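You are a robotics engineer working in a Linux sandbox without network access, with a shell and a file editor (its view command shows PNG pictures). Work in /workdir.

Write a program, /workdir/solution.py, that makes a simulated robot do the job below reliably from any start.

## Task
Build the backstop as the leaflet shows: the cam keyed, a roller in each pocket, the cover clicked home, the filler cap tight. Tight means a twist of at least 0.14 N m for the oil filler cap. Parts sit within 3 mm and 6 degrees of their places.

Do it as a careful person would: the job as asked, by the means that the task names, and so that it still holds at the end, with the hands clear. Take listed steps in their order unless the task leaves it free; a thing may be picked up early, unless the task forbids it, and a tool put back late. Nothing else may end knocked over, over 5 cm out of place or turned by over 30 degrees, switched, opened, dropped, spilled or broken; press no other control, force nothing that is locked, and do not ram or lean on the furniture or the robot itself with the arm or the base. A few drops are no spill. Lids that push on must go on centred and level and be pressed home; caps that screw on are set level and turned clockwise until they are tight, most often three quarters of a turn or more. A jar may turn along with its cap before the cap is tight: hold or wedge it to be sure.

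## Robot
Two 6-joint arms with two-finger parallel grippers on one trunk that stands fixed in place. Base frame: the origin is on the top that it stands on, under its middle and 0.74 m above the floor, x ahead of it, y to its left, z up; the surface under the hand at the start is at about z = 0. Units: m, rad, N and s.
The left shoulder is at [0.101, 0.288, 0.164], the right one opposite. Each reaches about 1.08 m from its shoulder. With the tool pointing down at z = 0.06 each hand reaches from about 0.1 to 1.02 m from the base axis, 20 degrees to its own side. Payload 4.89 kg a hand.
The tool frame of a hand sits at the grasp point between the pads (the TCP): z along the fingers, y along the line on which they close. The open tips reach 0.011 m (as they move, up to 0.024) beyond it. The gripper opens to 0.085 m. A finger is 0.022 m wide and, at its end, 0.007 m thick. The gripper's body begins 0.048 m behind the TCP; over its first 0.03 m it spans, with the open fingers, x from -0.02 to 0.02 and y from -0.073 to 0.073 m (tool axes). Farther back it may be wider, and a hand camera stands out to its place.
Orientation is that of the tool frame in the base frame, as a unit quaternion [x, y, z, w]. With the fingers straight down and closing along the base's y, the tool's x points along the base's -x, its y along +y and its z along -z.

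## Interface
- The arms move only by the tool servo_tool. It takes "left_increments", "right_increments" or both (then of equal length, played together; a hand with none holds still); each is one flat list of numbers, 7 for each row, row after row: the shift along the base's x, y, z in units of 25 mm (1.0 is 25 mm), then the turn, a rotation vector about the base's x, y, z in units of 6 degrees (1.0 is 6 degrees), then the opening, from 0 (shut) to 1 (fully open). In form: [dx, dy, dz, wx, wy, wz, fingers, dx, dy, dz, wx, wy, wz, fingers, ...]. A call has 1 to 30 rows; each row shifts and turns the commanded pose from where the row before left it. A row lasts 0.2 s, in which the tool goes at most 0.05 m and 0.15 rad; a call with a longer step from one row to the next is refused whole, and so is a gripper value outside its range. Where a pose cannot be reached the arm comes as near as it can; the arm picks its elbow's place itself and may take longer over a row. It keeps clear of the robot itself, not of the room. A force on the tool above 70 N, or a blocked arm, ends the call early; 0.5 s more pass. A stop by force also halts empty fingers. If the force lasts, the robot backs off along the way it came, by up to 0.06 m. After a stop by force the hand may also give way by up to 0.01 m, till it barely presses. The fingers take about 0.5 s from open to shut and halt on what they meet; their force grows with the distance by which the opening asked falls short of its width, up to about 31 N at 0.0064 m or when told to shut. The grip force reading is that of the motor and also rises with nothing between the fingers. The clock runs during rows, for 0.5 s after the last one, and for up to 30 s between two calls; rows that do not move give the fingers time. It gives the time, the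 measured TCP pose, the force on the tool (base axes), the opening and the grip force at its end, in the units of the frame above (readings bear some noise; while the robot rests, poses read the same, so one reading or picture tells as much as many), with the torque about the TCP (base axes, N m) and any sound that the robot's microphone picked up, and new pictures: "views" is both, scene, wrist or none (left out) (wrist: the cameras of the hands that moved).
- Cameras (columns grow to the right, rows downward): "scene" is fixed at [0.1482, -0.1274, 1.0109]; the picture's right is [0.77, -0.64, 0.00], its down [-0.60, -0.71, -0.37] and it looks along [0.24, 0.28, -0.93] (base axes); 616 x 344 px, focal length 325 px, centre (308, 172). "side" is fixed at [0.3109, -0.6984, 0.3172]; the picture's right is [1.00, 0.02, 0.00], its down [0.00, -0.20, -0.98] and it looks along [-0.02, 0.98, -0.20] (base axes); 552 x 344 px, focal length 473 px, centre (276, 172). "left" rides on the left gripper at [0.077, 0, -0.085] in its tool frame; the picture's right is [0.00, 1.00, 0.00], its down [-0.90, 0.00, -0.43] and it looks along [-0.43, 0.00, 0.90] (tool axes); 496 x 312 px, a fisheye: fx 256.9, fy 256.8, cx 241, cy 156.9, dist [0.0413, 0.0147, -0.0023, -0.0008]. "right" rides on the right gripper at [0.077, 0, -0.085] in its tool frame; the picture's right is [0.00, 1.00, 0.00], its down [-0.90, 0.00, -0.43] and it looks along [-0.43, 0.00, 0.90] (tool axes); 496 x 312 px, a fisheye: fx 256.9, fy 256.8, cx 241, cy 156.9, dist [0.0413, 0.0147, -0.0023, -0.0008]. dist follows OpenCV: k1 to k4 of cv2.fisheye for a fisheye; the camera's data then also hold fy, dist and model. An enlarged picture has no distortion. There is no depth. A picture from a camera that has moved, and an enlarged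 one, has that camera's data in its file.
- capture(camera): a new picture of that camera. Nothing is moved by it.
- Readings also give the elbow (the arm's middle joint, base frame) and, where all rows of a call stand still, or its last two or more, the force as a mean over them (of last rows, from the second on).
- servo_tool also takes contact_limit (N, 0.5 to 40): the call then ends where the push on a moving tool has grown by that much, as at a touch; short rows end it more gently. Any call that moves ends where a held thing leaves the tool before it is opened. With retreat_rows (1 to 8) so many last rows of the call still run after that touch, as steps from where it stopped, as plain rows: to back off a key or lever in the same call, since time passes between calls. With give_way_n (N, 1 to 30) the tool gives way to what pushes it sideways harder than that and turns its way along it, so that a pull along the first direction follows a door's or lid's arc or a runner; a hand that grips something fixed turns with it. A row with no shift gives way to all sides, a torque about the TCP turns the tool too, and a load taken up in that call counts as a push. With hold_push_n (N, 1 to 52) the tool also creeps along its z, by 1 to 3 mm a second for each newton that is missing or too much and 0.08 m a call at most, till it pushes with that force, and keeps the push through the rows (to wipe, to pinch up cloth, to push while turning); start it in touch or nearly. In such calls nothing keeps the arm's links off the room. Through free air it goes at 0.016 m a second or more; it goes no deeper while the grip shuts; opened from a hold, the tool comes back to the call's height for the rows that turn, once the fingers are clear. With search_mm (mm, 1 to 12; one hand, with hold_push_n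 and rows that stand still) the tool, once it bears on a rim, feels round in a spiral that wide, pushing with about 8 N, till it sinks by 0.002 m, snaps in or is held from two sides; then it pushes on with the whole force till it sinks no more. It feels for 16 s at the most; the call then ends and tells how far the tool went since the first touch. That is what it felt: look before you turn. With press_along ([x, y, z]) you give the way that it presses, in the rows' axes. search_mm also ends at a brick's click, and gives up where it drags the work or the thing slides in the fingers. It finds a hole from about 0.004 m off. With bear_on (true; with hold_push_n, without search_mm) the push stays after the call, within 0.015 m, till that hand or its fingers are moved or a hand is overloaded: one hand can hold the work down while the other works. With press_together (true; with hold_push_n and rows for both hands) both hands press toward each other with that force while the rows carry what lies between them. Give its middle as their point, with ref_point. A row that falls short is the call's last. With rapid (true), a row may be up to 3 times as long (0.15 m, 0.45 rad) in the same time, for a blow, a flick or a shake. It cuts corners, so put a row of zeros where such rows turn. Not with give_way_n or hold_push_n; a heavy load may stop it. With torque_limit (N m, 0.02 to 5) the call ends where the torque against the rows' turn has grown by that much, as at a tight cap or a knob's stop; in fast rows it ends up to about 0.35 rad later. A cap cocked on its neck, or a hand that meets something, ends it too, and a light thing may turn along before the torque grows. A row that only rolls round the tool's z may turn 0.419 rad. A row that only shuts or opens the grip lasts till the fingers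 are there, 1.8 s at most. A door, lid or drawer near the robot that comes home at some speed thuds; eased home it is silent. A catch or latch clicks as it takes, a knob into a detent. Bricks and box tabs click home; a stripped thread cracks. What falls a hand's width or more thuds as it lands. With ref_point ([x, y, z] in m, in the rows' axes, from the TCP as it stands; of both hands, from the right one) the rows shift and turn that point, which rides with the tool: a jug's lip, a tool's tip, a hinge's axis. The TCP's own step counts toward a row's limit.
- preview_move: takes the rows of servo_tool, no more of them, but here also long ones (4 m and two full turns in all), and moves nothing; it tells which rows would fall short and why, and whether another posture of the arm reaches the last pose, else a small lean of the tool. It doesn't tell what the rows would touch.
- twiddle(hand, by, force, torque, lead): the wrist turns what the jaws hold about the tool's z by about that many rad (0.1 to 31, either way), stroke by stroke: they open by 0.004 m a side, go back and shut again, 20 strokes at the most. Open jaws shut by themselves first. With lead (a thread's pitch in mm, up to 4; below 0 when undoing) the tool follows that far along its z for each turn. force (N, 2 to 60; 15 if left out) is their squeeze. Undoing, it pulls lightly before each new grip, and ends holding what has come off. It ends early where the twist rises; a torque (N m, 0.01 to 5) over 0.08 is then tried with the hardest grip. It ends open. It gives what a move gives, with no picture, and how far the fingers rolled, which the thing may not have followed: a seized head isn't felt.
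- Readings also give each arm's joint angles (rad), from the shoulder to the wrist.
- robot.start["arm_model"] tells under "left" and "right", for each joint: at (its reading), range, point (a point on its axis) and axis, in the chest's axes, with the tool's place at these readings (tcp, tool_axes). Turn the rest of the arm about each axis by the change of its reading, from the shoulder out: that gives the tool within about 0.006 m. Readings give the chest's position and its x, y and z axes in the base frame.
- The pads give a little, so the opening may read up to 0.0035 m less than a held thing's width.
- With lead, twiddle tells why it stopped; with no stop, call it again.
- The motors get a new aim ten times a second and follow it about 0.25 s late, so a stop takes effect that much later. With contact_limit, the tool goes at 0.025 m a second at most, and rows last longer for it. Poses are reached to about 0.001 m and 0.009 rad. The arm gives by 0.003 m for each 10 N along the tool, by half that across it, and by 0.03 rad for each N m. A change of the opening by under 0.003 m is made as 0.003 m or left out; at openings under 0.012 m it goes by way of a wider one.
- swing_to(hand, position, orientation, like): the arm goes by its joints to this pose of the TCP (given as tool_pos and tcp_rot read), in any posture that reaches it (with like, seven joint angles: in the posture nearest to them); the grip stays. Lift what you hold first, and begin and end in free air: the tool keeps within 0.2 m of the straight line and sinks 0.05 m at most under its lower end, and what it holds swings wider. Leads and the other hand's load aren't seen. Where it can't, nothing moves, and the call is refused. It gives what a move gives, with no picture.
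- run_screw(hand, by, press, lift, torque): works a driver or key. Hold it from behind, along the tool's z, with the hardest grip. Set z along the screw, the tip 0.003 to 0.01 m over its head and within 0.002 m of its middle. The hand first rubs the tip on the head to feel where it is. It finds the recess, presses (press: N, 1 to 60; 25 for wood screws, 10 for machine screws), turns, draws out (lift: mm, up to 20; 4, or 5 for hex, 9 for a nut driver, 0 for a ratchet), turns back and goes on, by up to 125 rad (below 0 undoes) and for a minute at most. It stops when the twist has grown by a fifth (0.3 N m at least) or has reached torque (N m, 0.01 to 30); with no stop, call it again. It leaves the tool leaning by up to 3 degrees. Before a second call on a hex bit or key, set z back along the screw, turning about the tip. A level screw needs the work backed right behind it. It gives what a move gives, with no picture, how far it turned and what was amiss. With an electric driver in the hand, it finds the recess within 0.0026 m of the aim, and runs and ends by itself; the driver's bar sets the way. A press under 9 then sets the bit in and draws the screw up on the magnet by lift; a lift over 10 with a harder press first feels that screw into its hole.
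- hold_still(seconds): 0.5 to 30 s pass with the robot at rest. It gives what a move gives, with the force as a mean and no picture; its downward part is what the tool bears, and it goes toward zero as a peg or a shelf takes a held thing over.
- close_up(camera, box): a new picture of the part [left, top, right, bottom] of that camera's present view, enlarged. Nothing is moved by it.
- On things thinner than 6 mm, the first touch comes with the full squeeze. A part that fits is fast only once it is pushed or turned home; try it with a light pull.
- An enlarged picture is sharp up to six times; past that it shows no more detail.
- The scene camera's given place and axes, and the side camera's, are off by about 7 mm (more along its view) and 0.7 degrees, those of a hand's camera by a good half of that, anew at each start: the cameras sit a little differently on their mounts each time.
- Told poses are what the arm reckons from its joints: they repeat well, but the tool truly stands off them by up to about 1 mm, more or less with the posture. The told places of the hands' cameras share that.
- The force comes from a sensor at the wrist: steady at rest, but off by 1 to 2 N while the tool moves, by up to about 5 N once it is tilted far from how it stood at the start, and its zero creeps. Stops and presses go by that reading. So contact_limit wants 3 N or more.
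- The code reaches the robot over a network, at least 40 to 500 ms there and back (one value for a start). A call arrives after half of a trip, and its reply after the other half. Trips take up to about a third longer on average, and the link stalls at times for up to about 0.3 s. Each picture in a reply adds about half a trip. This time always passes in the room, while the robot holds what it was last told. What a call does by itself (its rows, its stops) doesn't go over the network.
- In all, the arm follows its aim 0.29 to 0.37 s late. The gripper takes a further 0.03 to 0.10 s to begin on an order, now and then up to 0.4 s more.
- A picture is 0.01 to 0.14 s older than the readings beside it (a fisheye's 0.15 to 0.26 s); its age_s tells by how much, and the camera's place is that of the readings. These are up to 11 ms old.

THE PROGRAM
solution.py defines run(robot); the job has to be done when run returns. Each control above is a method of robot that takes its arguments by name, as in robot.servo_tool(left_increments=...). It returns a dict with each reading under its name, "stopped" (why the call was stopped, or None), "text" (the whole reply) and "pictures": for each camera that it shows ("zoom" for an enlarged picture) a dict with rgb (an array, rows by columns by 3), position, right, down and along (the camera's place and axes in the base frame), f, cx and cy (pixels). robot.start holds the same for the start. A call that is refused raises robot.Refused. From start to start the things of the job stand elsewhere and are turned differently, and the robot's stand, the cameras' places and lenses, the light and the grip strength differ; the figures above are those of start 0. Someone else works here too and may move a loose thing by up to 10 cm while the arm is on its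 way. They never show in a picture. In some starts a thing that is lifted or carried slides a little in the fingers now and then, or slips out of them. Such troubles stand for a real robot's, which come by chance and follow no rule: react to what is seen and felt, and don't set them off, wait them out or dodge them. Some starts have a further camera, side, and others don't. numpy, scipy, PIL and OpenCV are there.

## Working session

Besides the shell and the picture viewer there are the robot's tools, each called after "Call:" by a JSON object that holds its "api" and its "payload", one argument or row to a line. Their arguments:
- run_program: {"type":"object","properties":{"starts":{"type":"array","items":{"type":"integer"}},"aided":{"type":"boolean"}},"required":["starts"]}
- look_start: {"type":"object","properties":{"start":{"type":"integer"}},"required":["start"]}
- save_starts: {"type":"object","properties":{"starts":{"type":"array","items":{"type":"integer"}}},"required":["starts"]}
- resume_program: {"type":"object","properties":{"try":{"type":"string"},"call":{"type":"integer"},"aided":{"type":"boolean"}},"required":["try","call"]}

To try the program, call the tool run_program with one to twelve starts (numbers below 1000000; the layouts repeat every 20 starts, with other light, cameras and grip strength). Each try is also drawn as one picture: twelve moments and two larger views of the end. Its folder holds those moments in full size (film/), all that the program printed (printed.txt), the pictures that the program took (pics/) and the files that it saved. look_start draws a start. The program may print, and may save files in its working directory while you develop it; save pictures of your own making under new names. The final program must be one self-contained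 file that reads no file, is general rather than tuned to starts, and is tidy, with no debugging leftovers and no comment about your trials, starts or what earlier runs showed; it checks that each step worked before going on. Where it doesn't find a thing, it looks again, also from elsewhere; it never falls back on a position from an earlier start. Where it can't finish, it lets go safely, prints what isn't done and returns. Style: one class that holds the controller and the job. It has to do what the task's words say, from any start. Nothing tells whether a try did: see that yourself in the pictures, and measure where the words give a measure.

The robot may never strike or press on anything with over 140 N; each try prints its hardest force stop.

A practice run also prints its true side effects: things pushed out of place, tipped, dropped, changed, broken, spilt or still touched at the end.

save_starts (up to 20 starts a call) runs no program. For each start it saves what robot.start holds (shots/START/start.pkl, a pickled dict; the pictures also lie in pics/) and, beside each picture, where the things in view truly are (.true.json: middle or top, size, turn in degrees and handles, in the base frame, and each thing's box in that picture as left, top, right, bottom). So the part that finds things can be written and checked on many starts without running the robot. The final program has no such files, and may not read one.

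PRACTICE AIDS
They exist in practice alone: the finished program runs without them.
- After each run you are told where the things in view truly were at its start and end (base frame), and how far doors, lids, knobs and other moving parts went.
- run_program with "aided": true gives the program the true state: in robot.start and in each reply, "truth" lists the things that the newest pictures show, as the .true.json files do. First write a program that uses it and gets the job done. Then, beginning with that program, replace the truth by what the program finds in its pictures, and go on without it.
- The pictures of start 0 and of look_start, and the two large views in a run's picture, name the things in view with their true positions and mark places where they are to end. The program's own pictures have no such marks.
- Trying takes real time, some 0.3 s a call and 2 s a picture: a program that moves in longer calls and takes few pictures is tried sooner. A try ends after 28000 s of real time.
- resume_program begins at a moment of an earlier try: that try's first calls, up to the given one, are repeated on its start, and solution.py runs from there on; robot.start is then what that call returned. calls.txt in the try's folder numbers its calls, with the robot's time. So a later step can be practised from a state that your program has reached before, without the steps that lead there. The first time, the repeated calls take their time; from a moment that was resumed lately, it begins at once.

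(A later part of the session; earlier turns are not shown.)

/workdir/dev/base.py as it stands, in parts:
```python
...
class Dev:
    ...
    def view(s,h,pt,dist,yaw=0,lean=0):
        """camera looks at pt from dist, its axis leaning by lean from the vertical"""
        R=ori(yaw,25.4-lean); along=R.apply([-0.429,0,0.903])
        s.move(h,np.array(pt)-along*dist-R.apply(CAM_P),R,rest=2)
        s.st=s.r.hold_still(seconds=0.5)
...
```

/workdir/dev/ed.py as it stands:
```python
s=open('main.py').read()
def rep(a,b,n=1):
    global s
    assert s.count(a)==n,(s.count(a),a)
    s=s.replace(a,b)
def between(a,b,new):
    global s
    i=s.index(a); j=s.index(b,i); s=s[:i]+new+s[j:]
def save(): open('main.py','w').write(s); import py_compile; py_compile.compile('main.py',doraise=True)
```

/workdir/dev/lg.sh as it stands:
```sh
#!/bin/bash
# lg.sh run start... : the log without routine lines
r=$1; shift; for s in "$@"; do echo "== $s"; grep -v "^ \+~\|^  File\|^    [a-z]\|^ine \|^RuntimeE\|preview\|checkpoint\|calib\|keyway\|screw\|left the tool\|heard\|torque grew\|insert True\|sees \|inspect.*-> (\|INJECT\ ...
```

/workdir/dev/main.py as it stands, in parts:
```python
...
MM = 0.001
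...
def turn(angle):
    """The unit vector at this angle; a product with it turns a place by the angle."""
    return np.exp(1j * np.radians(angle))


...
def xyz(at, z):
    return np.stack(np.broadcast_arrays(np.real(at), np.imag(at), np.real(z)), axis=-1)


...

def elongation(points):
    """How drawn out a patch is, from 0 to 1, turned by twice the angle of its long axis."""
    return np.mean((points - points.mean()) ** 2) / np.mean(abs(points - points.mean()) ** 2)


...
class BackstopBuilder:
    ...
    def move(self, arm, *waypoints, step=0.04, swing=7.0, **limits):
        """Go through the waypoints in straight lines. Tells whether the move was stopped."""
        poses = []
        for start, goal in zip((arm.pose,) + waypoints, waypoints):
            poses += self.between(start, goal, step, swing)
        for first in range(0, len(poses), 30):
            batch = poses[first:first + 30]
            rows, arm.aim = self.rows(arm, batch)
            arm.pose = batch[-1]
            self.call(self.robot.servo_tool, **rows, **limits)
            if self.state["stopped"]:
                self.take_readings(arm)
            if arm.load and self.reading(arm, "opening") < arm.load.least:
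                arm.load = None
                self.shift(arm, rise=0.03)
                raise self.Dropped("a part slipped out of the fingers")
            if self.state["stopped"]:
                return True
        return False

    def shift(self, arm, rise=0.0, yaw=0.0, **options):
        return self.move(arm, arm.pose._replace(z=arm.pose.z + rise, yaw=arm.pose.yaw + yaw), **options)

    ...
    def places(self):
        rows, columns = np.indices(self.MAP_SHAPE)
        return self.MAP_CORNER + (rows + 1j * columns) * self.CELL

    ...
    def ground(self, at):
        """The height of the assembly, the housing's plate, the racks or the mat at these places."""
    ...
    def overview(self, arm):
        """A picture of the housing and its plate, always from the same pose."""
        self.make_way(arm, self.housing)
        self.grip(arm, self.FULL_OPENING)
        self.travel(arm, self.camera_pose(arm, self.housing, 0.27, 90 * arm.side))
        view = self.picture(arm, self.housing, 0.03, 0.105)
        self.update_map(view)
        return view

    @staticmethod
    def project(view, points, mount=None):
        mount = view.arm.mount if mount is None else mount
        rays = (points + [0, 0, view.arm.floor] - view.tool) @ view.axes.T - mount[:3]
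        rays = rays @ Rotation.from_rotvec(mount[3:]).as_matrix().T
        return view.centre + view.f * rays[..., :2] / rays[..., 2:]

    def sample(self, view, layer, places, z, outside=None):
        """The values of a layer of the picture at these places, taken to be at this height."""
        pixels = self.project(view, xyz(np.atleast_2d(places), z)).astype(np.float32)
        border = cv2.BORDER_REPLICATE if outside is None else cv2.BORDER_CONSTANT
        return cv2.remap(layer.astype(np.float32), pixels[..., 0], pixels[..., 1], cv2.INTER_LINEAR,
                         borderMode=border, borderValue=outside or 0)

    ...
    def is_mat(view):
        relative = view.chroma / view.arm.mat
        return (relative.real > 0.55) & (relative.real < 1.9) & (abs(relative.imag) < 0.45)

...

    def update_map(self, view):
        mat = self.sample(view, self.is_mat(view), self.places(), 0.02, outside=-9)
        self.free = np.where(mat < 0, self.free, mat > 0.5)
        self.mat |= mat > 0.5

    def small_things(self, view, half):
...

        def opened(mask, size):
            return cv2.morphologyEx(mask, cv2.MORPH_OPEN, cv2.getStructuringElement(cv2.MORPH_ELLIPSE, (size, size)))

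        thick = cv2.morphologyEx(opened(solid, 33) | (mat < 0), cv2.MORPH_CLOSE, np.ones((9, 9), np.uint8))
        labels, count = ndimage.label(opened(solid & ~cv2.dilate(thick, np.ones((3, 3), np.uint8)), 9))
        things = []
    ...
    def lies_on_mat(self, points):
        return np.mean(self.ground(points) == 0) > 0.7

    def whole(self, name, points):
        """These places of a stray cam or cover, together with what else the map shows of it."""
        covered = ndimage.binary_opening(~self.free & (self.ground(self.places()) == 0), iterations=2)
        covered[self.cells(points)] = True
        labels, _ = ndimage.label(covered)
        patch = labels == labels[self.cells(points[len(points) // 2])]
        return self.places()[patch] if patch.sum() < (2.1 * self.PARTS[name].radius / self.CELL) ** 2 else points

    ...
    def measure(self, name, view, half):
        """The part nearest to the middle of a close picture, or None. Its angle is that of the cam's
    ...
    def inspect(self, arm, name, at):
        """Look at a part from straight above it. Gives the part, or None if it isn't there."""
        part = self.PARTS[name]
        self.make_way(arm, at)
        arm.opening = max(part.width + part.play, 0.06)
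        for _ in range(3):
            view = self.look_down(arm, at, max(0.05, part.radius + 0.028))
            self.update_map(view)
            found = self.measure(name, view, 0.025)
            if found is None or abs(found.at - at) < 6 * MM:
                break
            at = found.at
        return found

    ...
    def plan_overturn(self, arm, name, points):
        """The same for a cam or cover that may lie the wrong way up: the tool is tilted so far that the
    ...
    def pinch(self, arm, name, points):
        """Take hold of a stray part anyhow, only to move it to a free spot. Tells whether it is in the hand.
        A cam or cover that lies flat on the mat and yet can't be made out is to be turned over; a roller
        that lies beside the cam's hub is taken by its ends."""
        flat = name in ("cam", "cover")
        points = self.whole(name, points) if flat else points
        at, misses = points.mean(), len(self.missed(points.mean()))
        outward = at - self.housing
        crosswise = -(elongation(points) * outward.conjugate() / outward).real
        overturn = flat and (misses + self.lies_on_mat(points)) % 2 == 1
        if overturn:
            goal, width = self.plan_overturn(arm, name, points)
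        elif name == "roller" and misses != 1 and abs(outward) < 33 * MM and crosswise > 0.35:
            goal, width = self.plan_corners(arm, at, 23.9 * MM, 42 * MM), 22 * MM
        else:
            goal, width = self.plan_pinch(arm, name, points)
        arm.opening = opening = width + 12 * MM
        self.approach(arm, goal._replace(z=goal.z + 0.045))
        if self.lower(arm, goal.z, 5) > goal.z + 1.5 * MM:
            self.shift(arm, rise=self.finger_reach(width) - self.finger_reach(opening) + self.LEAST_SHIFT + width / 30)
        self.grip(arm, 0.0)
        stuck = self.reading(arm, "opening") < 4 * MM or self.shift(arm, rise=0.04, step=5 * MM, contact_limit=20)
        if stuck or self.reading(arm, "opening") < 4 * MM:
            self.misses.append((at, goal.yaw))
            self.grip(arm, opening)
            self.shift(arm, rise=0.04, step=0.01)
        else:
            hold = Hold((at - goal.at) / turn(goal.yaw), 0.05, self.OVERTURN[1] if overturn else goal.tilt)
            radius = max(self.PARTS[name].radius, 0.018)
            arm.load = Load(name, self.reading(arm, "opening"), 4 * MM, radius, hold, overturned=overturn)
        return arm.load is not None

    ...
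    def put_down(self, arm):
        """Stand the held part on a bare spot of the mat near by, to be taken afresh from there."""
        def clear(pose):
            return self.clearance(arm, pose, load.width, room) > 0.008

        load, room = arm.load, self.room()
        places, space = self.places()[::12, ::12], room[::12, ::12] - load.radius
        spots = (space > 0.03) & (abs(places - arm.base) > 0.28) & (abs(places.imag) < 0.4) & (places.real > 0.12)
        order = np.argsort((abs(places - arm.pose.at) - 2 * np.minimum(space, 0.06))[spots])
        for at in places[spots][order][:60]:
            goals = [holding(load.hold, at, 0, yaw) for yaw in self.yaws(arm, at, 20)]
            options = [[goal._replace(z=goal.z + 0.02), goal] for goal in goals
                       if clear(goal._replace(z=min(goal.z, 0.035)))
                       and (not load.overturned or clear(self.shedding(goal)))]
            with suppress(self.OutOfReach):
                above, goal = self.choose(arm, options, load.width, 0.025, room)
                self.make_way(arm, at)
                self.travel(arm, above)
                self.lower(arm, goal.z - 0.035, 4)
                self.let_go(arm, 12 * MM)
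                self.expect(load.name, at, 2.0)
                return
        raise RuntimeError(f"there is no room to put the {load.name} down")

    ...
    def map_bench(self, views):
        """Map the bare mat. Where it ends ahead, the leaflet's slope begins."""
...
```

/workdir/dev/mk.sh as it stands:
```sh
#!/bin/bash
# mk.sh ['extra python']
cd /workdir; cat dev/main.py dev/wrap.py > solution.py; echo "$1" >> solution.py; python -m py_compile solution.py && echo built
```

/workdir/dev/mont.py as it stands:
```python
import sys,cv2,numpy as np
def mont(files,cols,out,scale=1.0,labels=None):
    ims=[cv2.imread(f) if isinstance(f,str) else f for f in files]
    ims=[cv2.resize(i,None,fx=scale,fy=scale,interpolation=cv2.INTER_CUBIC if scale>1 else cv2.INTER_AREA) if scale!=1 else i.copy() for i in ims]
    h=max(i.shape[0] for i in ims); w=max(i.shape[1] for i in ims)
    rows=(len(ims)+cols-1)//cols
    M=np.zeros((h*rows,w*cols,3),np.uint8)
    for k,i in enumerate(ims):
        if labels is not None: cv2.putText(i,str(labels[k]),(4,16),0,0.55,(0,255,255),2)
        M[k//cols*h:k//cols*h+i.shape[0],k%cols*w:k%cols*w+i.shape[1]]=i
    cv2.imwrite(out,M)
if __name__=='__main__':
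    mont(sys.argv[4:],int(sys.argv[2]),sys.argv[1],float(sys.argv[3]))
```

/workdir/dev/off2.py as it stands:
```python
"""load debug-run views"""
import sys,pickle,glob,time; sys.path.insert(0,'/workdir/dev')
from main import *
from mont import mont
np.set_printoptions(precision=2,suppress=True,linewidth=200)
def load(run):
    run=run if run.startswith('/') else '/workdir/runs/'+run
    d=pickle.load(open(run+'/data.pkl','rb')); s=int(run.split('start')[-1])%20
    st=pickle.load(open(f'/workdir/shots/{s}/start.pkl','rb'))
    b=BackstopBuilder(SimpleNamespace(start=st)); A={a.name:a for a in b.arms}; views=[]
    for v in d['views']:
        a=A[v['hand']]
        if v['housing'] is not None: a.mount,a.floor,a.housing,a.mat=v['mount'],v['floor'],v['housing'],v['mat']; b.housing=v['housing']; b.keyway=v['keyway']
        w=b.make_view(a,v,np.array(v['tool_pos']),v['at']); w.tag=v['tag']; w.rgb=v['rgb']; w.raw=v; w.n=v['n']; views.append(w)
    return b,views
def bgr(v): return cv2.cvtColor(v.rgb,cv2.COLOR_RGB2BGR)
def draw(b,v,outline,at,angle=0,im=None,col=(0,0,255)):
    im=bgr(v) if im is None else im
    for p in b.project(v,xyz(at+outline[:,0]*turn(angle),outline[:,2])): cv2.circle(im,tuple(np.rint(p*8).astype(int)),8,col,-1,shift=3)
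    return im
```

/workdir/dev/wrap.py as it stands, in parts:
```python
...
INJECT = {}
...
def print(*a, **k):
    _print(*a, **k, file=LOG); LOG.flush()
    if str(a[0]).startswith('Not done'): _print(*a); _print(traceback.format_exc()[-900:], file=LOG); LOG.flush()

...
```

```bash
cd /workdir/runs && for f in 0[2-5]*/log.txt; do inj=$(grep -c "INJECT" $f); grep -A1 DROPPED $f | grep "truth star cam\|truth backstop cover\|truth oil" | sed "s|^ *truth|${f%%/*} inj=$inj|"; done | cut -c1-120 | awk '{print $1,$2,$4,"r"$(NF-6),"z"$(NF-4),"t"$(NF-2)}' | sed 's/_start/:/' | sort -k3,3 -k2,2 | tr '\n' ';'
```

```text
034:407 inj=0 cam r227 z0.017 t0;036:416 inj=0 cam r179 z0.017 t0;044:455 inj=0 cam r1 z0.035 t0;050:491 inj=0 cam r1 z0.035 t0;032:301 inj=1 cam r149 z0.017 t180;032:302 inj=1 cam r90 z0.023 t11;042:435 inj=1 cam r141 z0.017 t180;052:521 inj=1 cam r113 z0.023 t11;052:528 inj=1 cam r157 z0.026 t128;035:410 inj=2 cam r90 z0.025 t14;042:431 inj=2 cam r165 z0.017 t180;042:433 inj=2 cam r232 z0.017 t0;052:524 inj=2 cam r136 z0.017 t0;052:535 inj=2 cam r207 z0.017 t180;035:414 inj=3 cam r25 z0.071 t8;042:430 inj=3 cam r111 z0.017 t180;043:437 inj=3 cam r113 z0.017 t0;043:438 inj=3 cam r231 z0.017 t0;052:531 inj=3 cam r144 z0.017 t0;052:531 inj=3 cam r93 z0.024 t157;052:537 inj=3 cam r226 z0.017 t0;032:300 inj=4 cam r184 z0.017 t0;042:434 inj=4 cam r135 z0.017 t180;043:436 inj=4 cam r161 z0.017 t180;043:447 inj=4 cam r94 z0.022 t10;052:523 inj=4 cam r100 z0.017 t0;043:446 inj=5 cam r123 z0.017 t0;034:406 inj=0 cover r152 z0.014 t0;044:455 inj=0 cover r119 z0.014 t180;050:481 inj=0 cover r123 z0.014 t0;052:520 inj=2 cover r131 z0.022 t12;035:414 inj=3 cover r157 z0.014 t180;052:531 inj=3 cover r98 z0.019 t9;052:537 inj=3 cover r124 z0.014 t0;042:434 inj=4 cover r111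 z0.026 t19;042:434 inj=4 cover r194 z0.014 t0;052:523 inj=4 cover r126 z0.025 t18;034:401 inj=0 filler r305 z0.015 t90;052:520 inj=2 filler r130 z0.012 t180;052:524 inj=2 filler r85 z0.012 t40;052:531 inj=3 filler r276 z0.012 t180;052:531 inj=3 filler r551 z0.012 t180;052:537 inj=3 filler r117 z0.012 t40;032:300 inj=4 filler r133 z0.012 t180;042:434 inj=4 filler r311 z0.012 t40;052:523 inj=4 filler r198 z0.015 t90;
```

```bash
cd /workdir/dev && cat > t66.py <<'EOF'
from off2 import *
def enclosed(b,view,thr=0.25):
    slopes = np.hypot(*np.gradient(view.image, axis=(0, 1))).max(axis=2)
    size = int(view.f * 0.012 / 0.23) | 1
    disc = cv2.getStructuringElement(cv2.MORPH_ELLIPSE, (size, size))
    solid = np.uint8((slopes > thr) | ~b.is_mat(view))
    solid = cv2.morphologyEx(cv2.medianBlur(solid,3), cv2.MORPH_CLOSE, disc)
    return ndimage.binary_fill_holes(solid), slopes
rows=[]
for r,ns in (('052_start521',(192,247,125)),('052_start528',(170,129)),('052_start535',(167,)),):
    b,V=load(r)
    for v in V:
        if v.n in ns:
            m=b.is_mat(v); e,s=enclosed(b,v,0.12); e2,_=enclosed(b,v,0.2)
            print(v.n,v.image.shape,np.median(s))
            rows.append(np.vstack([cv2.resize(x,(250,250),interpolation=cv2.INTER_AREA) for x in (bgr(v),np.uint8(np.dstack([~m*255]*3)),np.uint8(np.dstack([np.clip(s*600,0,255)]*3)),np.uint8(np.dstack([e*255,e2*255,e2*255])))]))
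cv2.imwrite('a.png',np.hstack(rows))
EOF
python t66.py
```

```text
125 (496, 496, 3) 0.037679248
192 (496, 496, 3) 0.04162288
247 (496, 496, 3) 0.090644956
129 (496, 496, 3) 0.05545982
170 (496, 496, 3) 0.06174396
167 (496, 496, 3) 0.08430875
```

View /workdir/dev/a.png

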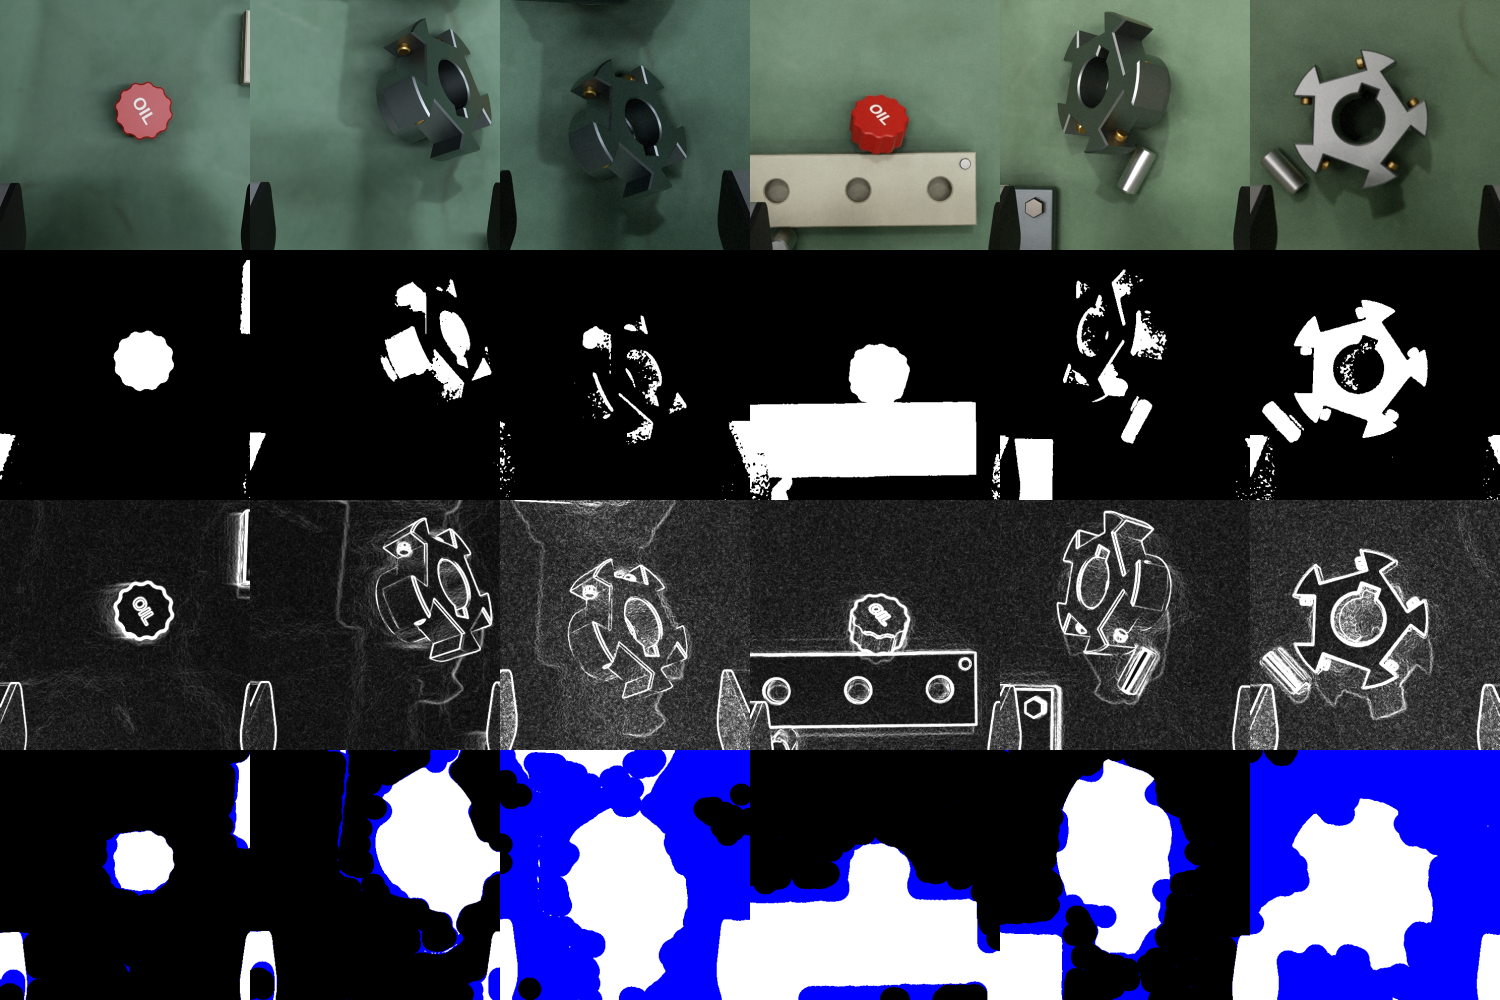

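```bash
cd /workdir/dev && cat > e66.py <<'EOF'
exec(open('ed.py').read())
rep('''    def update_map(self, view):
        mat = self.sample(view, self.is_mat(view), self.places(), 0.02, outside=-9)
''','''    def update_map(self, view, mirrors=False):
        """With `mirrors`, what lies between sharp edges is covered too: a cam on its side mirrors the mat."""
        bare = self.is_mat(view)
        if mirrors:
            slopes = np.hypot(*np.gradient(view.image, axis=(0, 1))).max(axis=2)
            solid = cv2.medianBlur(np.uint8(~bare | (slopes > 0.2 + 2 * np.median(slopes))), 3)
            disc = cv2.getStructuringElement(cv2.MORPH_ELLIPSE, (int(0.06 * view.f) | 1,) * 2)
            bare = ~ndimage.binary_fill_holes(cv2.morphologyEx(solid, cv2.MORPH_CLOSE, disc))
        mat = self.sample(view, bare, self.places(), 0.02, outside=-9)
''')
rep('''            self.update_map(view)
            found = self.measure(name, view, 0.025)
''','''            found = self.measure(name, view, 0.025)
            self.update_map(view, mirrors=name == "cam" and found is None)
''')
save()
EOF
python e66.py; cat > t66.py <<'EOF'
from off2 import *
rows=[]
for r,ns in (('052_start521',(166,192,247)),('052_start528',(170,175)),('052_start535',(167,)),):
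    b,V=load(r); b.map_bench([v for v in V if v.tag=='survey'][:6])
    for v in V:
        if v.n in ns:
            t=[t for t in v.raw['truth'] if 'cam' in t['name']][0]; at=complex(*t['centre'][:2])
            b.update_map(v,True); pts=b.whole('cam',np.array([at+0.01]*3))
            print(v.n,len(pts),np.round((pts.mean()-at)*1000,1),np.round(abs(elongation(pts)),2),np.angle(elongation(pts),deg=True)/2,t['yaw'],np.mean(b.ground(pts)==0), np.mean(b.ground(pts.mean()+b.PARTS['cam'].radius*turn(np.arange(36)*10))==0))
            im=bgr(v)
            for p in b.project(v,xyz(pts,0.02)): cv2.circle(im,tuple(np.rint(p).astype(int)),1,(0,0,255),-1)
            rows.append(cv2.resize(im,(330,330)))
cv2.imwrite('a.png',np.vstack([np.hstack(rows[:3]),np.hstack(rows[3:])]))
EOF
python t66.py
```

```text
166 688 (1.4-3j) 0.09 61.906788601023756 69.0 1.0 0.8611111111111112
192 714 (-2.2+5j) 0.31 26.070640486223162 -93.0 1.0 1.0
247 727 (-3.3+2.4j) 0.36 31.900430827057548 -93.0 1.0 1.0
170 880 (4.4-2.9j) 0.43 6.337386648456942 51.0 1.0 1.0
175 883 (4.1-2.3j) 0.37 5.36101721572449 51.0 1.0 1.0
167 1020 (8-12.7j) 0.57 -54.32303028014157 63.0 1.0 0.9444444444444444
```

View /workdir/dev/a.png

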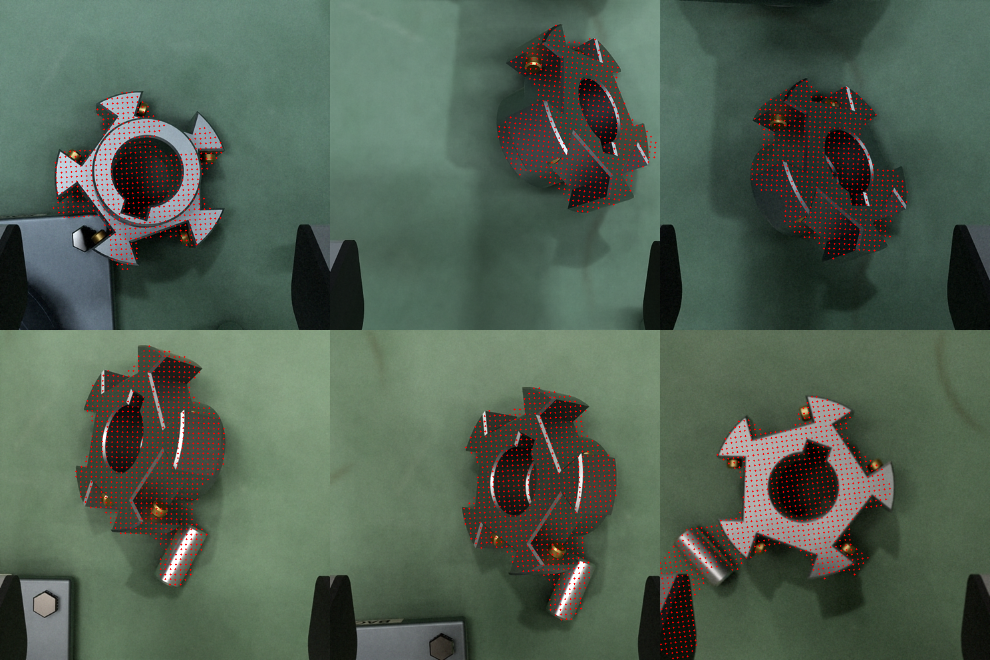

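```bash
cd /workdir/dev && cat > e67.py <<'EOF'
exec(open('ed.py').read())
rep('''        covered = ndimage.binary_opening(~self.free & (self.ground(self.places()) == 0), iterations=2)
''','''        covered = ndimage.binary_opening(~self.free & (self.ground(self.places()) == 0), disc(9))
''')
rep('''            disc = cv2.getStructuringElement(cv2.MORPH_ELLIPSE, (int(0.06 * view.f) | 1,) * 2)
            bare = ~ndimage.binary_fill_holes(cv2.morphologyEx(solid, cv2.MORPH_CLOSE, disc))
''','''            bare = ~ndimage.binary_fill_holes(cv2.morphologyEx(solid, cv2.MORPH_CLOSE, disc(int(0.06 * view.f) | 1)))
''')
rep('''

        def opened(mask, size):
            return cv2.morphologyEx(mask, cv2.MORPH_OPEN, cv2.getStructuringElement(cv2.MORPH_ELLIPSE, (size, size)))
''','''

        def opened(mask, size):
            return cv2.morphologyEx(mask, cv2.MORPH_OPEN, disc(size))
''')
rep('''def elongation(points):''','''def disc(size):
    return cv2.getStructuringElement(cv2.MORPH_ELLIPSE, (size, size))


def elongation(points):''')
rep('''        overturn = flat and (misses + self.lies_on_mat(points)) % 2 == 1
        if overturn:
            goal, width = self.plan_overturn(arm, name, points)
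        elif name == "roller" and misses != 1 and abs(outward) < 33 * MM and crosswise > 0.35:
''','''        leaning = self.ground(at + self.PARTS[name].radius * turn(np.arange(36) * 10)).any()
        overturn = None
        if flat and misses % 2 == leaning:
            with suppress(self.OutOfReach):
                overturn = self.plan_overturn(arm, name, points)
        if overturn:
            goal, width = overturn
        elif name == "roller" and misses != 1 and abs(outward) < 33 * MM and crosswise > 0.35:
''')
rep("radius, hold, overturned=overturn)","radius, hold, overturned=bool(overturn))")
save()
EOF
python e67.py; python t66.py; python mock.py | tail -2; ./mk.sh "
INJECT = dict(cam=1.0); WHERE=(0.02,0.14)
def SCRIPT(b):
    b.get_bearings()
    try: b.install('cam', b.put_cam, b.secure_cam)
    except RuntimeError as e: print('Not done', e)
    b.withdraw()
"
```

```text
166 587 (0.7-4.8j) 0.21 47.606651655004114 69.0 1.0 0.8055555555555556
192 698 (-1.7+5.2j) 0.3 27.429769794502537 -93.0 1.0 1.0
247 698 (-3+2.1j) 0.37 32.73728494204085 -93.0 1.0 1.0
170 828 (2.8-3.1j) 0.34 3.9935528705164525 51.0 1.0 1.0
175 835 (2.6-2.4j) 0.28 4.263363910764908 51.0 1.0 1.0
167 884 (3.8-9.1j) 0.46 -61.99128177782443 63.0 1.0 1.0
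roller False (0.38-0.292j) 0.1
roller False (0.38-0.292j) 0.1
built
```

Call:
{"api": "run_program", "payload": {
  "starts": [521,528,535,540,541,548,542,551,553,556],
  "aided": true
}}

```text
start 521: the program ran to its end; ended at 323 s after 196 calls; force stops 0; side effects: none; picture: runs/053_start521/film.png
truly, at the start (base frame, m): star cam middle [0.223, 0.202, 0.017], turned 146.0 degrees; black shaft key middle [0.38, 0.215, 0.022], turned -90.0 degrees; clutch roller middle [0.303, 0.25, 0.013], turned -51.0 degrees; clutch roller middle [0.202, 0.071, 0.013], turned -19.0 degrees; clutch roller middle [0.335, 0.211, 0.013], turned -87.0 degrees; clutch roller middle [0.357, -0.121, 0.013], turned -40.0 degrees; clutch roller middle [0.333, -0.03, 0.013], turned -108.0 degrees; backstop cover middle [0.354, 0.375, 0.014], turned -110.0 degrees; oil filler cap middle [0.307, -0.289, 0.012], turned 33.0 degrees; wire brush middle [0.61, 0.495, 0.02], turned -110.0 degrees; backstop leaflet middle [0.586, 0.066, 0.133], turned -90.0 degrees; masking tape middle [0.59, -0.305, 0.013], turned -90.0 degrees
truly, at the end (base frame, m): star cam middle [0.339, 0.095, 0.035], turned -89.0 degrees; black shaft key middle [0.38, 0.215, 0.022], turned -90.0 degrees; clutch roller middle [0.303, 0.25, 0.013], turned -51.0 degrees; clutch roller middle [0.202, 0.071, 0.013], turned -19.0 degrees; clutch roller middle [0.335, 0.211, 0.013], turned -87.0 degrees; clutch roller middle [0.357, -0.121, 0.013], turned -40.0 degrees; clutch roller middle [0.333, -0.03, 0.013], turned -108.0 degrees; backstop cover middle [0.354, 0.375, 0.014], turned -110.0 degrees; oil filler cap middle [0.307, -0.289, 0.012], turned 33.0 degrees; wire brush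 middle [0.61, 0.495, 0.02], turned -110.0 degrees; masking tape middle [0.59, -0.305, 0.013], turned -90.0 degrees

start 528: the program ran to its end; ended at 643 s after 374 calls; force stops 0; side effects: none; picture: runs/053_start528/film.png
truly, at the start (base frame, m): star cam middle [0.325, 0.185, 0.017], turned -17.0 degrees; black shaft key middle [0.43, 0.115, 0.022], turned -90.0 degrees; clutch roller middle [0.269, -0.08, 0.013], turned -18.0 degrees; clutch roller middle [0.334, 0.103, 0.013], turned 78.0 degrees; clutch roller middle [0.4, -0.237, 0.013], turned -38.0 degrees; clutch roller middle [0.371, -0.402, 0.013], turned -17.0 degrees; clutch roller middle [0.348, -0.225, 0.013], turned -52.0 degrees; backstop cover middle [0.46, 0.31, 0.014], turned 63.0 degrees; oil filler cap middle [0.287, -0.173, 0.012], turned 42.0 degrees; backstop leaflet middle [0.642, 0.007, 0.133], turned -90.0 degrees; masking tape middle [0.64, -0.405, 0.013], turned -90.0 degrees
truly, at the end (base frame, m): star cam middle [0.39, -0.005, 0.035], turned -90.0 degrees; black shaft key middle [0.43, 0.115, 0.022], turned -92.0 degrees; clutch roller middle [0.269, -0.08, 0.013], turned -18.0 degrees; clutch roller middle [0.334, 0.103, 0.013], turned 78.0 degrees; clutch roller middle [0.4, -0.237, 0.013], turned -38.0 degrees; clutch roller middle [0.371, -0.402, 0.013], turned -17.0 degrees; clutch roller middle [0.348, -0.225, 0.013], turned -52.0 degrees; backstop cover middle [0.46, 0.31, 0.014], turned 63.0 degrees; oil filler cap middle [0.287, -0.173, 0.012], turned 42.0 degrees; masking tape middle [0.64, -0.405, 0.013], turned -90.0 degrees; wire brush middle [0.66, 0.395, 0.02], turned -110.0 degrees

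start 535: the program ran to its end; ended at 385 s after 220 calls; force stops 0; side effects: none; picture: runs/053_start535/film.png
truly, at the start (base frame, m): star cam middle [0.166, 0.188, 0.017], turned 174.0 degrees; black shaft key middle [0.38, 0.115, 0.022], turned -90.0 degrees; clutch roller middle [0.209, -0.019, 0.013], turned -167.0 degrees; clutch roller middle [0.217, 0.119, 0.013], turned 172.0 degrees; clutch roller middle [0.211, 0.084, 0.013], turned 154.0 degrees; clutch roller middle [0.234, -0.087, 0.013], turned -24.0 degrees; clutch roller middle [0.41, -0.118, 0.013], turned -2.0 degrees; backstop cover middle [0.344, 0.204, 0.014], turned -60.0 degrees; oil filler cap middle [0.158, -0.194, 0.012], turned -40.0 degrees; backstop leaflet middle [0.571, 0.022, 0.133], turned -82.0 degrees; masking tape middle [0.59, -0.405, 0.013], turned -90.0 degrees; wire brush middle [0.61, 0.395, 0.02], turned -110.0 degrees
truly, at the end (base frame, m): star cam middle [0.339, -0.005, 0.035], turned -89.0 degrees; black shaft key middle [0.38, 0.115, 0.022], turned -90.0 degrees; clutch roller middle [0.209, -0.019, 0.013], turned -167.0 degrees; clutch roller middle [0.217, 0.119, 0.013], turned 172.0 degrees; clutch roller middle [0.211, 0.084, 0.013], turned 154.0 degrees; clutch roller middle [0.234, -0.087, 0.013], turned -24.0 degrees; clutch roller middle [0.41, -0.118, 0.013], turned -2.0 degrees; backstop cover middle [0.344, 0.204, 0.014], turned -60.0 degrees; oil filler cap middle [0.158, -0.194, 0.012], turned -40.0 degrees; masking tape middle [0.59, -0.405, 0.013], turned -90.0 degrees; wire brush middle [0.61, 0.395, 0.02], turned -110.0 degrees

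start 540: the program ran to its end; ended at 475 s after 349 calls; force stops 0; side effects: none; picture: runs/053_start540/film.png
truly, at the start (base frame, m): star cam middle [0.223, 0.116, 0.017], turned -158.0 degrees; black shaft key middle [0.43, 0.215, 0.022], turned -90.0 degrees; clutch roller middle [0.317, 0.142, 0.013], turned -21.0 degrees; clutch roller middle [0.364, -0.114, 0.013], turned -168.0 degrees; clutch roller middle [0.454, -0.109, 0.013], turned 81.0 degrees; clutch roller middle [0.238, -0.015, 0.013], turned -175.0 degrees; clutch roller middle [0.27, -0.01, 0.013], turned 18.0 degrees; backstop cover middle [0.346, 0.44, 0.014], turned -85.0 degrees; oil filler cap middle [0.32, 0.204, 0.012], turned 171.0 degrees; backstop leaflet middle [0.622, 0.038, 0.133], turned -80.0 degrees; wire brush middle [0.66, 0.495, 0.02], turned -110.0 degrees; masking tape middle [0.64, -0.305, 0.013], turned -90.0 degrees
truly, at the end (base frame, m): star cam middle [0.389, 0.095, 0.035], turned -90.0 degrees; black shaft key middle [0.43, 0.215, 0.022], turned -90.0 degrees; clutch roller middle [0.317, 0.142, 0.013], turned -21.0 degrees; clutch roller middle [0.364, -0.114, 0.013], turned -168.0 degrees; clutch roller middle [0.454, -0.109, 0.013], turned 81.0 degrees; clutch roller middle [0.238, -0.015, 0.013], turned -175.0 degrees; clutch roller middle [0.27, -0.01, 0.013], turned 18.0 degrees; backstop cover middle [0.346, 0.44, 0.014], turned -85.0 degrees; oil filler cap middle [0.32, 0.204, 0.012], turned 171.0 degrees; wire brush middle [0.66, 0.495, 0.02], turned -110.0 degrees

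start 541: the program ran to its end; ended at 877 s after 539 calls; force stops 0; side effects: none; picture: runs/053_start541/film.png
truly, at the start (base frame, m): star cam middle [0.223, 0.202, 0.017], turned 146.0 degrees; black shaft key middle [0.38, 0.215, 0.022], turned -90.0 degrees; clutch roller middle [0.303, 0.25, 0.013], turned -51.0 degrees; clutch roller middle [0.202, 0.071, 0.013], turned -19.0 degrees; clutch roller middle [0.335, 0.211, 0.013], turned -87.0 degrees; clutch roller middle [0.357, -0.121, 0.013], turned -40.0 degrees; clutch roller middle [0.333, -0.03, 0.013], turned -108.0 degrees; backstop cover middle [0.354, 0.375, 0.014], turned -110.0 degrees; oil filler cap middle [0.307, -0.289, 0.012], turned 33.0 degrees; wire brush middle [0.61, 0.495, 0.02], turned -110.0 degrees; backstop leaflet middle [0.586, 0.066, 0.133], turned -90.0 degrees; masking tape middle [0.59, -0.305, 0.013], turned -90.0 degrees
truly, at the end (base frame, m): star cam middle [0.339, 0.095, 0.035], turned -90.0 degrees; black shaft key middle [0.38, 0.215, 0.022], turned -90.0 degrees; clutch roller middle [0.303, 0.25, 0.013], turned -51.0 degrees; clutch roller middle [0.222, 0.025, 0.006], turned -45.0 degrees; clutch roller middle [0.335, 0.211, 0.013], turned -87.0 degrees; clutch roller middle [0.357, -0.121, 0.013], turned -40.0 degrees; clutch roller middle [0.333, -0.03, 0.013], turned -108.0 degrees; backstop cover middle [0.354, 0.375, 0.014], turned -110.0 degrees; oil filler cap middle [0.307, -0.289, 0.012], turned 33.0 degrees; wire brush middle [0.61, 0.495, 0.02], turned -110.0 degrees; masking tape middle [0.59, -0.305, 0.013], turned -90.0 degrees

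start 548: the program ran to its end; ended at 387 s after 223 calls; force stops 0; side effects: none; picture: runs/053_start548/film.png
truly, at the start (base frame, m): star cam middle [0.325, 0.185, 0.017], turned -17.0 degrees; black shaft key middle [0.43, 0.115, 0.022], turned -90.0 degrees; clutch roller middle [0.269, -0.08, 0.013], turned -18.0 degrees; clutch roller middle [0.334, 0.103, 0.013], turned 78.0 degrees; clutch roller middle [0.4, -0.237, 0.013], turned -38.0 degrees; clutch roller middle [0.371, -0.402, 0.013], turned -17.0 degrees; clutch roller middle [0.348, -0.225, 0.013], turned -52.0 degrees; backstop cover middle [0.46, 0.31, 0.014], turned 63.0 degrees; oil filler cap middle [0.287, -0.173, 0.012], turned 42.0 degrees; backstop leaflet middle [0.642, 0.007, 0.133], turned -90.0 degrees; masking tape middle [0.64, -0.405, 0.013], turned -90.0 degrees; wire brush middle [0.66, 0.395, 0.02], turned -110.0 degrees
truly, at the end (base frame, m): star cam middle [0.389, -0.005, 0.035], turned -89.0 degrees; black shaft key middle [0.43, 0.115, 0.022], turned -90.0 degrees; clutch roller middle [0.269, -0.08, 0.013], turned -18.0 degrees; clutch roller middle [0.304, 0.062, 0.006], turned 36.0 degrees; clutch roller middle [0.4, -0.237, 0.013], turned -38.0 degrees; clutch roller middle [0.371, -0.402, 0.013], turned -17.0 degrees; clutch roller middle [0.348, -0.225, 0.013], turned -52.0 degrees; backstop cover middle [0.46, 0.31, 0.014], turned 63.0 degrees; oil filler cap middle [0.287, -0.173, 0.012], turned 42.0 degrees; masking tape middle [0.64, -0.405, 0.013], turned -90.0 degrees; wire brush middle [0.66, 0.395, 0.02], turned -110.0 degrees

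start 542: the program ran to its end; ended at 359 s after 218 calls; force stops 0; side effects: none; picture: runs/053_start542/film.png
truly, at the start (base frame, m): star cam middle [0.33, 0.43, 0.017], turned -171.0 degrees; black shaft key middle [0.38, 0.165, 0.022], turned -90.0 degrees; clutch roller middle [0.266, 0.26, 0.013], turned -130.0 degrees; clutch roller middle [0.467, 0.112, 0.013], turned 139.0 degrees; clutch roller middle [0.401, -0.059, 0.013], turned -40.0 degrees; clutch roller middle [0.15, 0.014, 0.013], turned -49.0 degrees; clutch roller middle [0.045, -0.142, 0.013], turned -143.0 degrees; backstop cover middle [0.377, 0.263, 0.014], turned -64.0 degrees; oil filler cap middle [0.373, -0.174, 0.012], turned 54.0 degrees; backstop leaflet middle [0.599, 0.03, 0.133], turned -87.0 degrees; wire brush middle [0.61, 0.445, 0.02], turned -110.0 degrees; masking tape middle [0.59, -0.355, 0.013], turned -90.0 degrees
truly, at the end (base frame, m): star cam middle [0.339, 0.045, 0.035], turned -90.0 degrees; black shaft key middle [0.38, 0.165, 0.022], turned -90.0 degrees; clutch roller middle [0.266, 0.26, 0.013], turned -130.0 degrees; clutch roller middle [0.467, 0.112, 0.013], turned 139.0 degrees; clutch roller middle [0.401, -0.059, 0.013], turned -40.0 degrees; clutch roller middle [0.15, 0.014, 0.013], turned -49.0 degrees; clutch roller middle [0.045, -0.142, 0.013], turned -143.0 degrees; backstop cover middle [0.377, 0.263, 0.014], turned -64.0 degrees; oil filler cap middle [0.373, -0.174, 0.012], turned 54.0 degrees; wire brush middle [0.61, 0.445, 0.02], turned -110.0 degrees; masking tape middle [0.59, -0.355, 0.013], turned -90.0 degrees

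start 551: the program ran to its end; ended at 327 s after 217 calls; force stops 0; side effects: none; picture: runs/053_start551/film.png
truly, at the start (base frame, m): star cam middle [0.218, 0.168, 0.017], turned 46.0 degrees; black shaft key middle [0.38, 0.165, 0.022], turned -90.0 degrees; clutch roller middle [0.368, 0.194, 0.013], turned -27.0 degrees; clutch roller middle [0.366, -0.167, 0.013], turned -55.0 degrees; clutch roller middle [0.32, -0.204, 0.013], turned -13.0 degrees; clutch roller middle [0.426, -0.207, 0.013], turned 30.0 degrees; clutch roller middle [0.163, -0.137, 0.013], turned 17.0 degrees; backstop cover middle [0.28, 0.309, 0.014], turned 152.0 degrees; oil filler cap middle [0.455, -0.122, 0.012], turned 130.0 degrees; masking tape middle [0.59, -0.355, 0.013], turned -90.0 degrees; backstop leaflet middle [0.605, 0.036, 0.133], turned -87.0 degrees; wire brush middle [0.61, 0.445, 0.02], turned -110.0 degrees
truly, at the end (base frame, m): star cam middle [0.339, 0.045, 0.035], turned -90.0 degrees; black shaft key middle [0.38, 0.165, 0.022], turned -90.0 degrees; clutch roller middle [0.368, 0.194, 0.013], turned -27.0 degrees; clutch roller middle [0.366, -0.167, 0.013], turned -55.0 degrees; clutch roller middle [0.32, -0.204, 0.013], turned -13.0 degrees; clutch roller middle [0.426, -0.207, 0.013], turned 30.0 degrees; clutch roller middle [0.163, -0.137, 0.013], turned 17.0 degrees; backstop cover middle [0.28, 0.309, 0.014], turned 152.0 degrees; oil filler cap middle [0.455, -0.122, 0.012], turned 130.0 degrees; wire brush middle [0.61, 0.445, 0.02], turned -110.0 degrees; masking tape middle [0.59, -0.355, 0.013], turned -90.0 degrees

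start 553: the program ran to its end; ended at 315 s after 204 calls; force stops 0; side effects: none; picture: runs/053_start553/film.png
truly, at the start (base frame, m): star cam middle [0.34, 0.238, 0.017], turned 89.0 degrees; black shaft key middle [0.43, 0.215, 0.022], turned -90.0 degrees; clutch roller middle [0.136, -0.165, 0.013], turned -41.0 degrees; clutch roller middle [0.51, 0.214, 0.013], turned -138.0 degrees; clutch roller middle [0.436, -0.199, 0.013], turned 89.0 degrees; clutch roller middle [0.38, -0.224, 0.013], turned 161.0 degrees; clutch roller middle [0.221, -0.057, 0.013], turned 17.0 degrees; backstop cover middle [0.454, 0.306, 0.014], turned -102.0 degrees; oil filler cap middle [0.484, -0.101, 0.012], turned 99.0 degrees; backstop leaflet middle [0.649, 0.036, 0.133], turned -87.0 degrees; masking tape middle [0.64, -0.305, 0.013], turned -90.0 degrees
truly, at the end (base frame, m): star cam middle [0.39, 0.095, 0.035], turned -90.0 degrees; black shaft key middle [0.43, 0.215, 0.022], turned -90.0 degrees; clutch roller middle [0.136, -0.165, 0.013], turned -41.0 degrees; clutch roller middle [0.51, 0.214, 0.013], turned -138.0 degrees; clutch roller middle [0.436, -0.199, 0.013], turned 89.0 degrees; clutch roller middle [0.38, -0.224, 0.013], turned 161.0 degrees; clutch roller middle [0.221, -0.057, 0.013], turned 17.0 degrees; backstop cover middle [0.454, 0.306, 0.014], turned -102.0 degrees; oil filler cap middle [0.484, -0.101, 0.012], turned 99.0 degrees; wire brush middle [0.66, 0.495, 0.02], turned -110.0 degrees

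start 556: the program ran to its end; ended at 308 s after 188 calls; force stops 0; side effects: none; picture: runs/053_start556/film.png
truly, at the start (base frame, m): star cam middle [0.168, -0.01, 0.017], turned -56.0 degrees; black shaft key middle [0.38, 0.165, 0.022], turned -90.0 degrees; clutch roller middle [0.315, -0.158, 0.013], turned 150.0 degrees; clutch roller middle [0.24, 0.027, 0.013], turned -28.0 degrees; clutch roller middle [0.17, 0.115, 0.013], turned 118.0 degrees; clutch roller middle [0.446, -0.111, 0.013], turned -169.0 degrees; clutch roller middle [0.206, -0.142, 0.013], turned 177.0 degrees; backstop cover middle [0.212, 0.284, 0.014], turned 8.0 degrees; oil filler cap middle [0.414, 0.179, 0.012], turned 79.0 degrees; backstop leaflet middle [0.582, 0.044, 0.133], turned -87.0 degrees; masking tape middle [0.59, -0.355, 0.013], turned -90.0 degrees; wire brush middle [0.61, 0.445, 0.02], turned -110.0 degrees
truly, at the end (base frame, m): star cam middle [0.339, 0.045, 0.035], turned -90.0 degrees; black shaft key middle [0.38, 0.165, 0.022], turned -90.0 degrees; clutch roller middle [0.315, -0.158, 0.013], turned 150.0 degrees; clutch roller middle [0.24, 0.027, 0.013], turned -28.0 degrees; clutch roller middle [0.17, 0.115, 0.013], turned 118.0 degrees; clutch roller middle [0.446, -0.111, 0.013], turned -169.0 degrees; clutch roller middle [0.206, -0.142, 0.013], turned 177.0 degrees; backstop cover middle [0.212, 0.284, 0.014], turned 8.0 degrees; oil filler cap middle [0.414, 0.179, 0.012], turned 79.0 degrees; wire brush middle [0.61, 0.445, 0.02], turned -110.0 degrees; masking tape middle [0.59, -0.355, 0.013], turned -90.0 degrees
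```

```bash
cd /workdir/dev && W=1300 ./lg.sh 053 521 528 535 540 541 548 542 551 553 556 | grep -v "^$"
```

```text
== 521
82 install cam|100 got t0|103 DROP|=(-103,94) r 140 z 0.017 tilt 0|122 no(315,-300)|178 got t0|196 end|
== 528
82 install cam|99 got t0|102 DROP|=(9,112) r 112 z 0.027 tilt 132|126 no(283,-174)|167 no(395,107)|177 pinch cam False at (5,112) n 6995 tilt 0 z 73 open 0.06|=(4,91) r 91 z 0.027 tilt 131|185 no(397,75)|194 pinch cam True at (7,80) n 2490 tilt 0 z 39 open 0.0548|200 down(332,236)t0|205 no(332,236)|212 no(282,-174)|253 no(334,233)|262 pinch cam True at (-55,238) n 7671 tilt 0 z 41 open 0.0532|268 down(188,164)t0|274 no(188,164)|281 no(282,-174)|322 no(211,159)|330 pinch cam True at (-178,164) n 7216 tilt -50 z 31 open 0.0676|337 down(164,44)t20|356 got t0|374 end|
== 535
82 install cam|103 got t0|106 DROP|=(-82,84) r 118 z 0.022 tilt 9|126 no(161,-195)|167 no(276,82)|178 pinch cam True at (-63,87) n 4070 tilt 0 z 51 open 0.0403|184 down(140,20)t0|204 got t0|220 end|
== 540
82 install cam|102 got t0|106 DROP|=(-227,50) r 233 z 0.017 tilt 0|129 no(326,219)|134 no(317,204)|188 got t0|190 DROP|=(-226,50) r 232 z 0.017 tilt 0|207 no(318,204)|212 no(327,218)|260 DROP|277 no(317,204)|282 no(326,218)|331 got t0|349 end|
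== 541
83 install cam|102 got t0|106 DROP|=(-190,9) r 191 z 0.027 tilt 131|131 no(315,-299)|172 no(144,107)|182 pinch cam True at (-195,11) n 6954 tilt 0 z 41 open 0.0372|190 down(140,-52)t0|199 no(140,-52)|204 no(315,-299)|243 no(116,-51)|251 pinch cam True at (-223,-146) n 6352 tilt 0 z 25 open 0.0353|269 down(140,164)t0|279 no(140,164)|286 no(315,-299)|327 no(138,162)|336 pinch cam True at (-201,67) n 5842 tilt 0 z 25 open 0.0353|342 down(140,44)t0|347 no(140,44)|354 no(315,-299)|395 no(140,55)|406 pinch cam True at (-200,-52) n 5233 tilt -50 z 31 open 0.0701|431 down(428,-172)t20|438 no(428,-172)|443 no(315,-299)|482 no(431,-153)|492 pinch cam True at (91,-248) n 7380 tilt -50 z 31 open 0.0677|500 down(452,-292)t20|519 got t0|539 end|
== 548
82 install cam|102 got t0|105 DROP|=(-57,136) r 148 z 0.017 tilt 180|129 no(283,-174)|170 no(323,132)|177 pinch cam True at (-66,138) n 5021 tilt -50 z 31 open 0.0667|184 down(188,92)t20|204 got t0|223 end|
== 542
82 install cam|102 got t0|106 DROP|=(-44,169) r 176 z 0.017 tilt 180|131 no(376,-175)|172 no(296,218)|180 pinch cam True at (-41,172) n 7174 tilt -50 z 31 open 0.0684|188 down(188,140)t20|201 got t0|218 end|
== 551
82 install cam|102 got t0|105 DROP|=(-67,79) r 104 z 0.026 tilt 17|125 no(454,-125)|166 no(261,133)|176 pinch cam True at (-78,88) n 9195 tilt 0 z 25 open 0.0543|183 down(164,68)t0|201 got t0|217 end|
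== 553
82 install cam|101 got t0|104 DROP|=(-58,92) r 110 z 0.022 tilt 10|155 no(337,203)|167 pinch cam True at (-62,103) n 6209 tilt 0 z 47 open 0.0399|173 down(188,164)t0|187 got t0|204 end|
== 556
83 install cam|105 got t0|108 DROP|=(-159,-50) r 168 z 0.017 tilt 0|171 got t0|188 end|
```

```bash
cd /workdir/dev && cat > e68.py <<'EOF'
exec(open('ed.py').read())
rep('''        order = np.argsort((abs(places - arm.pose.at) - 2 * np.minimum(space, 0.06))[spots])
''','''        merit = np.minimum(space, 0.06) + np.minimum(places.real, 0.2)      # roomy, and not close to the trunk
        order = np.argsort((abs(places - arm.pose.at) - 2 * merit)[spots])
''')
rep('''                arm.load = None
                self.shift(arm, rise=0.03)
''','''                print(f"The {arm.load.name} slipped out of the fingers.")
                arm.load = None
                self.shift(arm, rise=0.03)
''')
save()
EOF
python e68.py; python mock.py | tail -1; sed -i 's/checkpoint\\|calib/slipped out\\|checkpoint\\|calib/' lg.sh; ./mk.sh
```

```text
roller False (0.38-0.292j) 0.1
built
```

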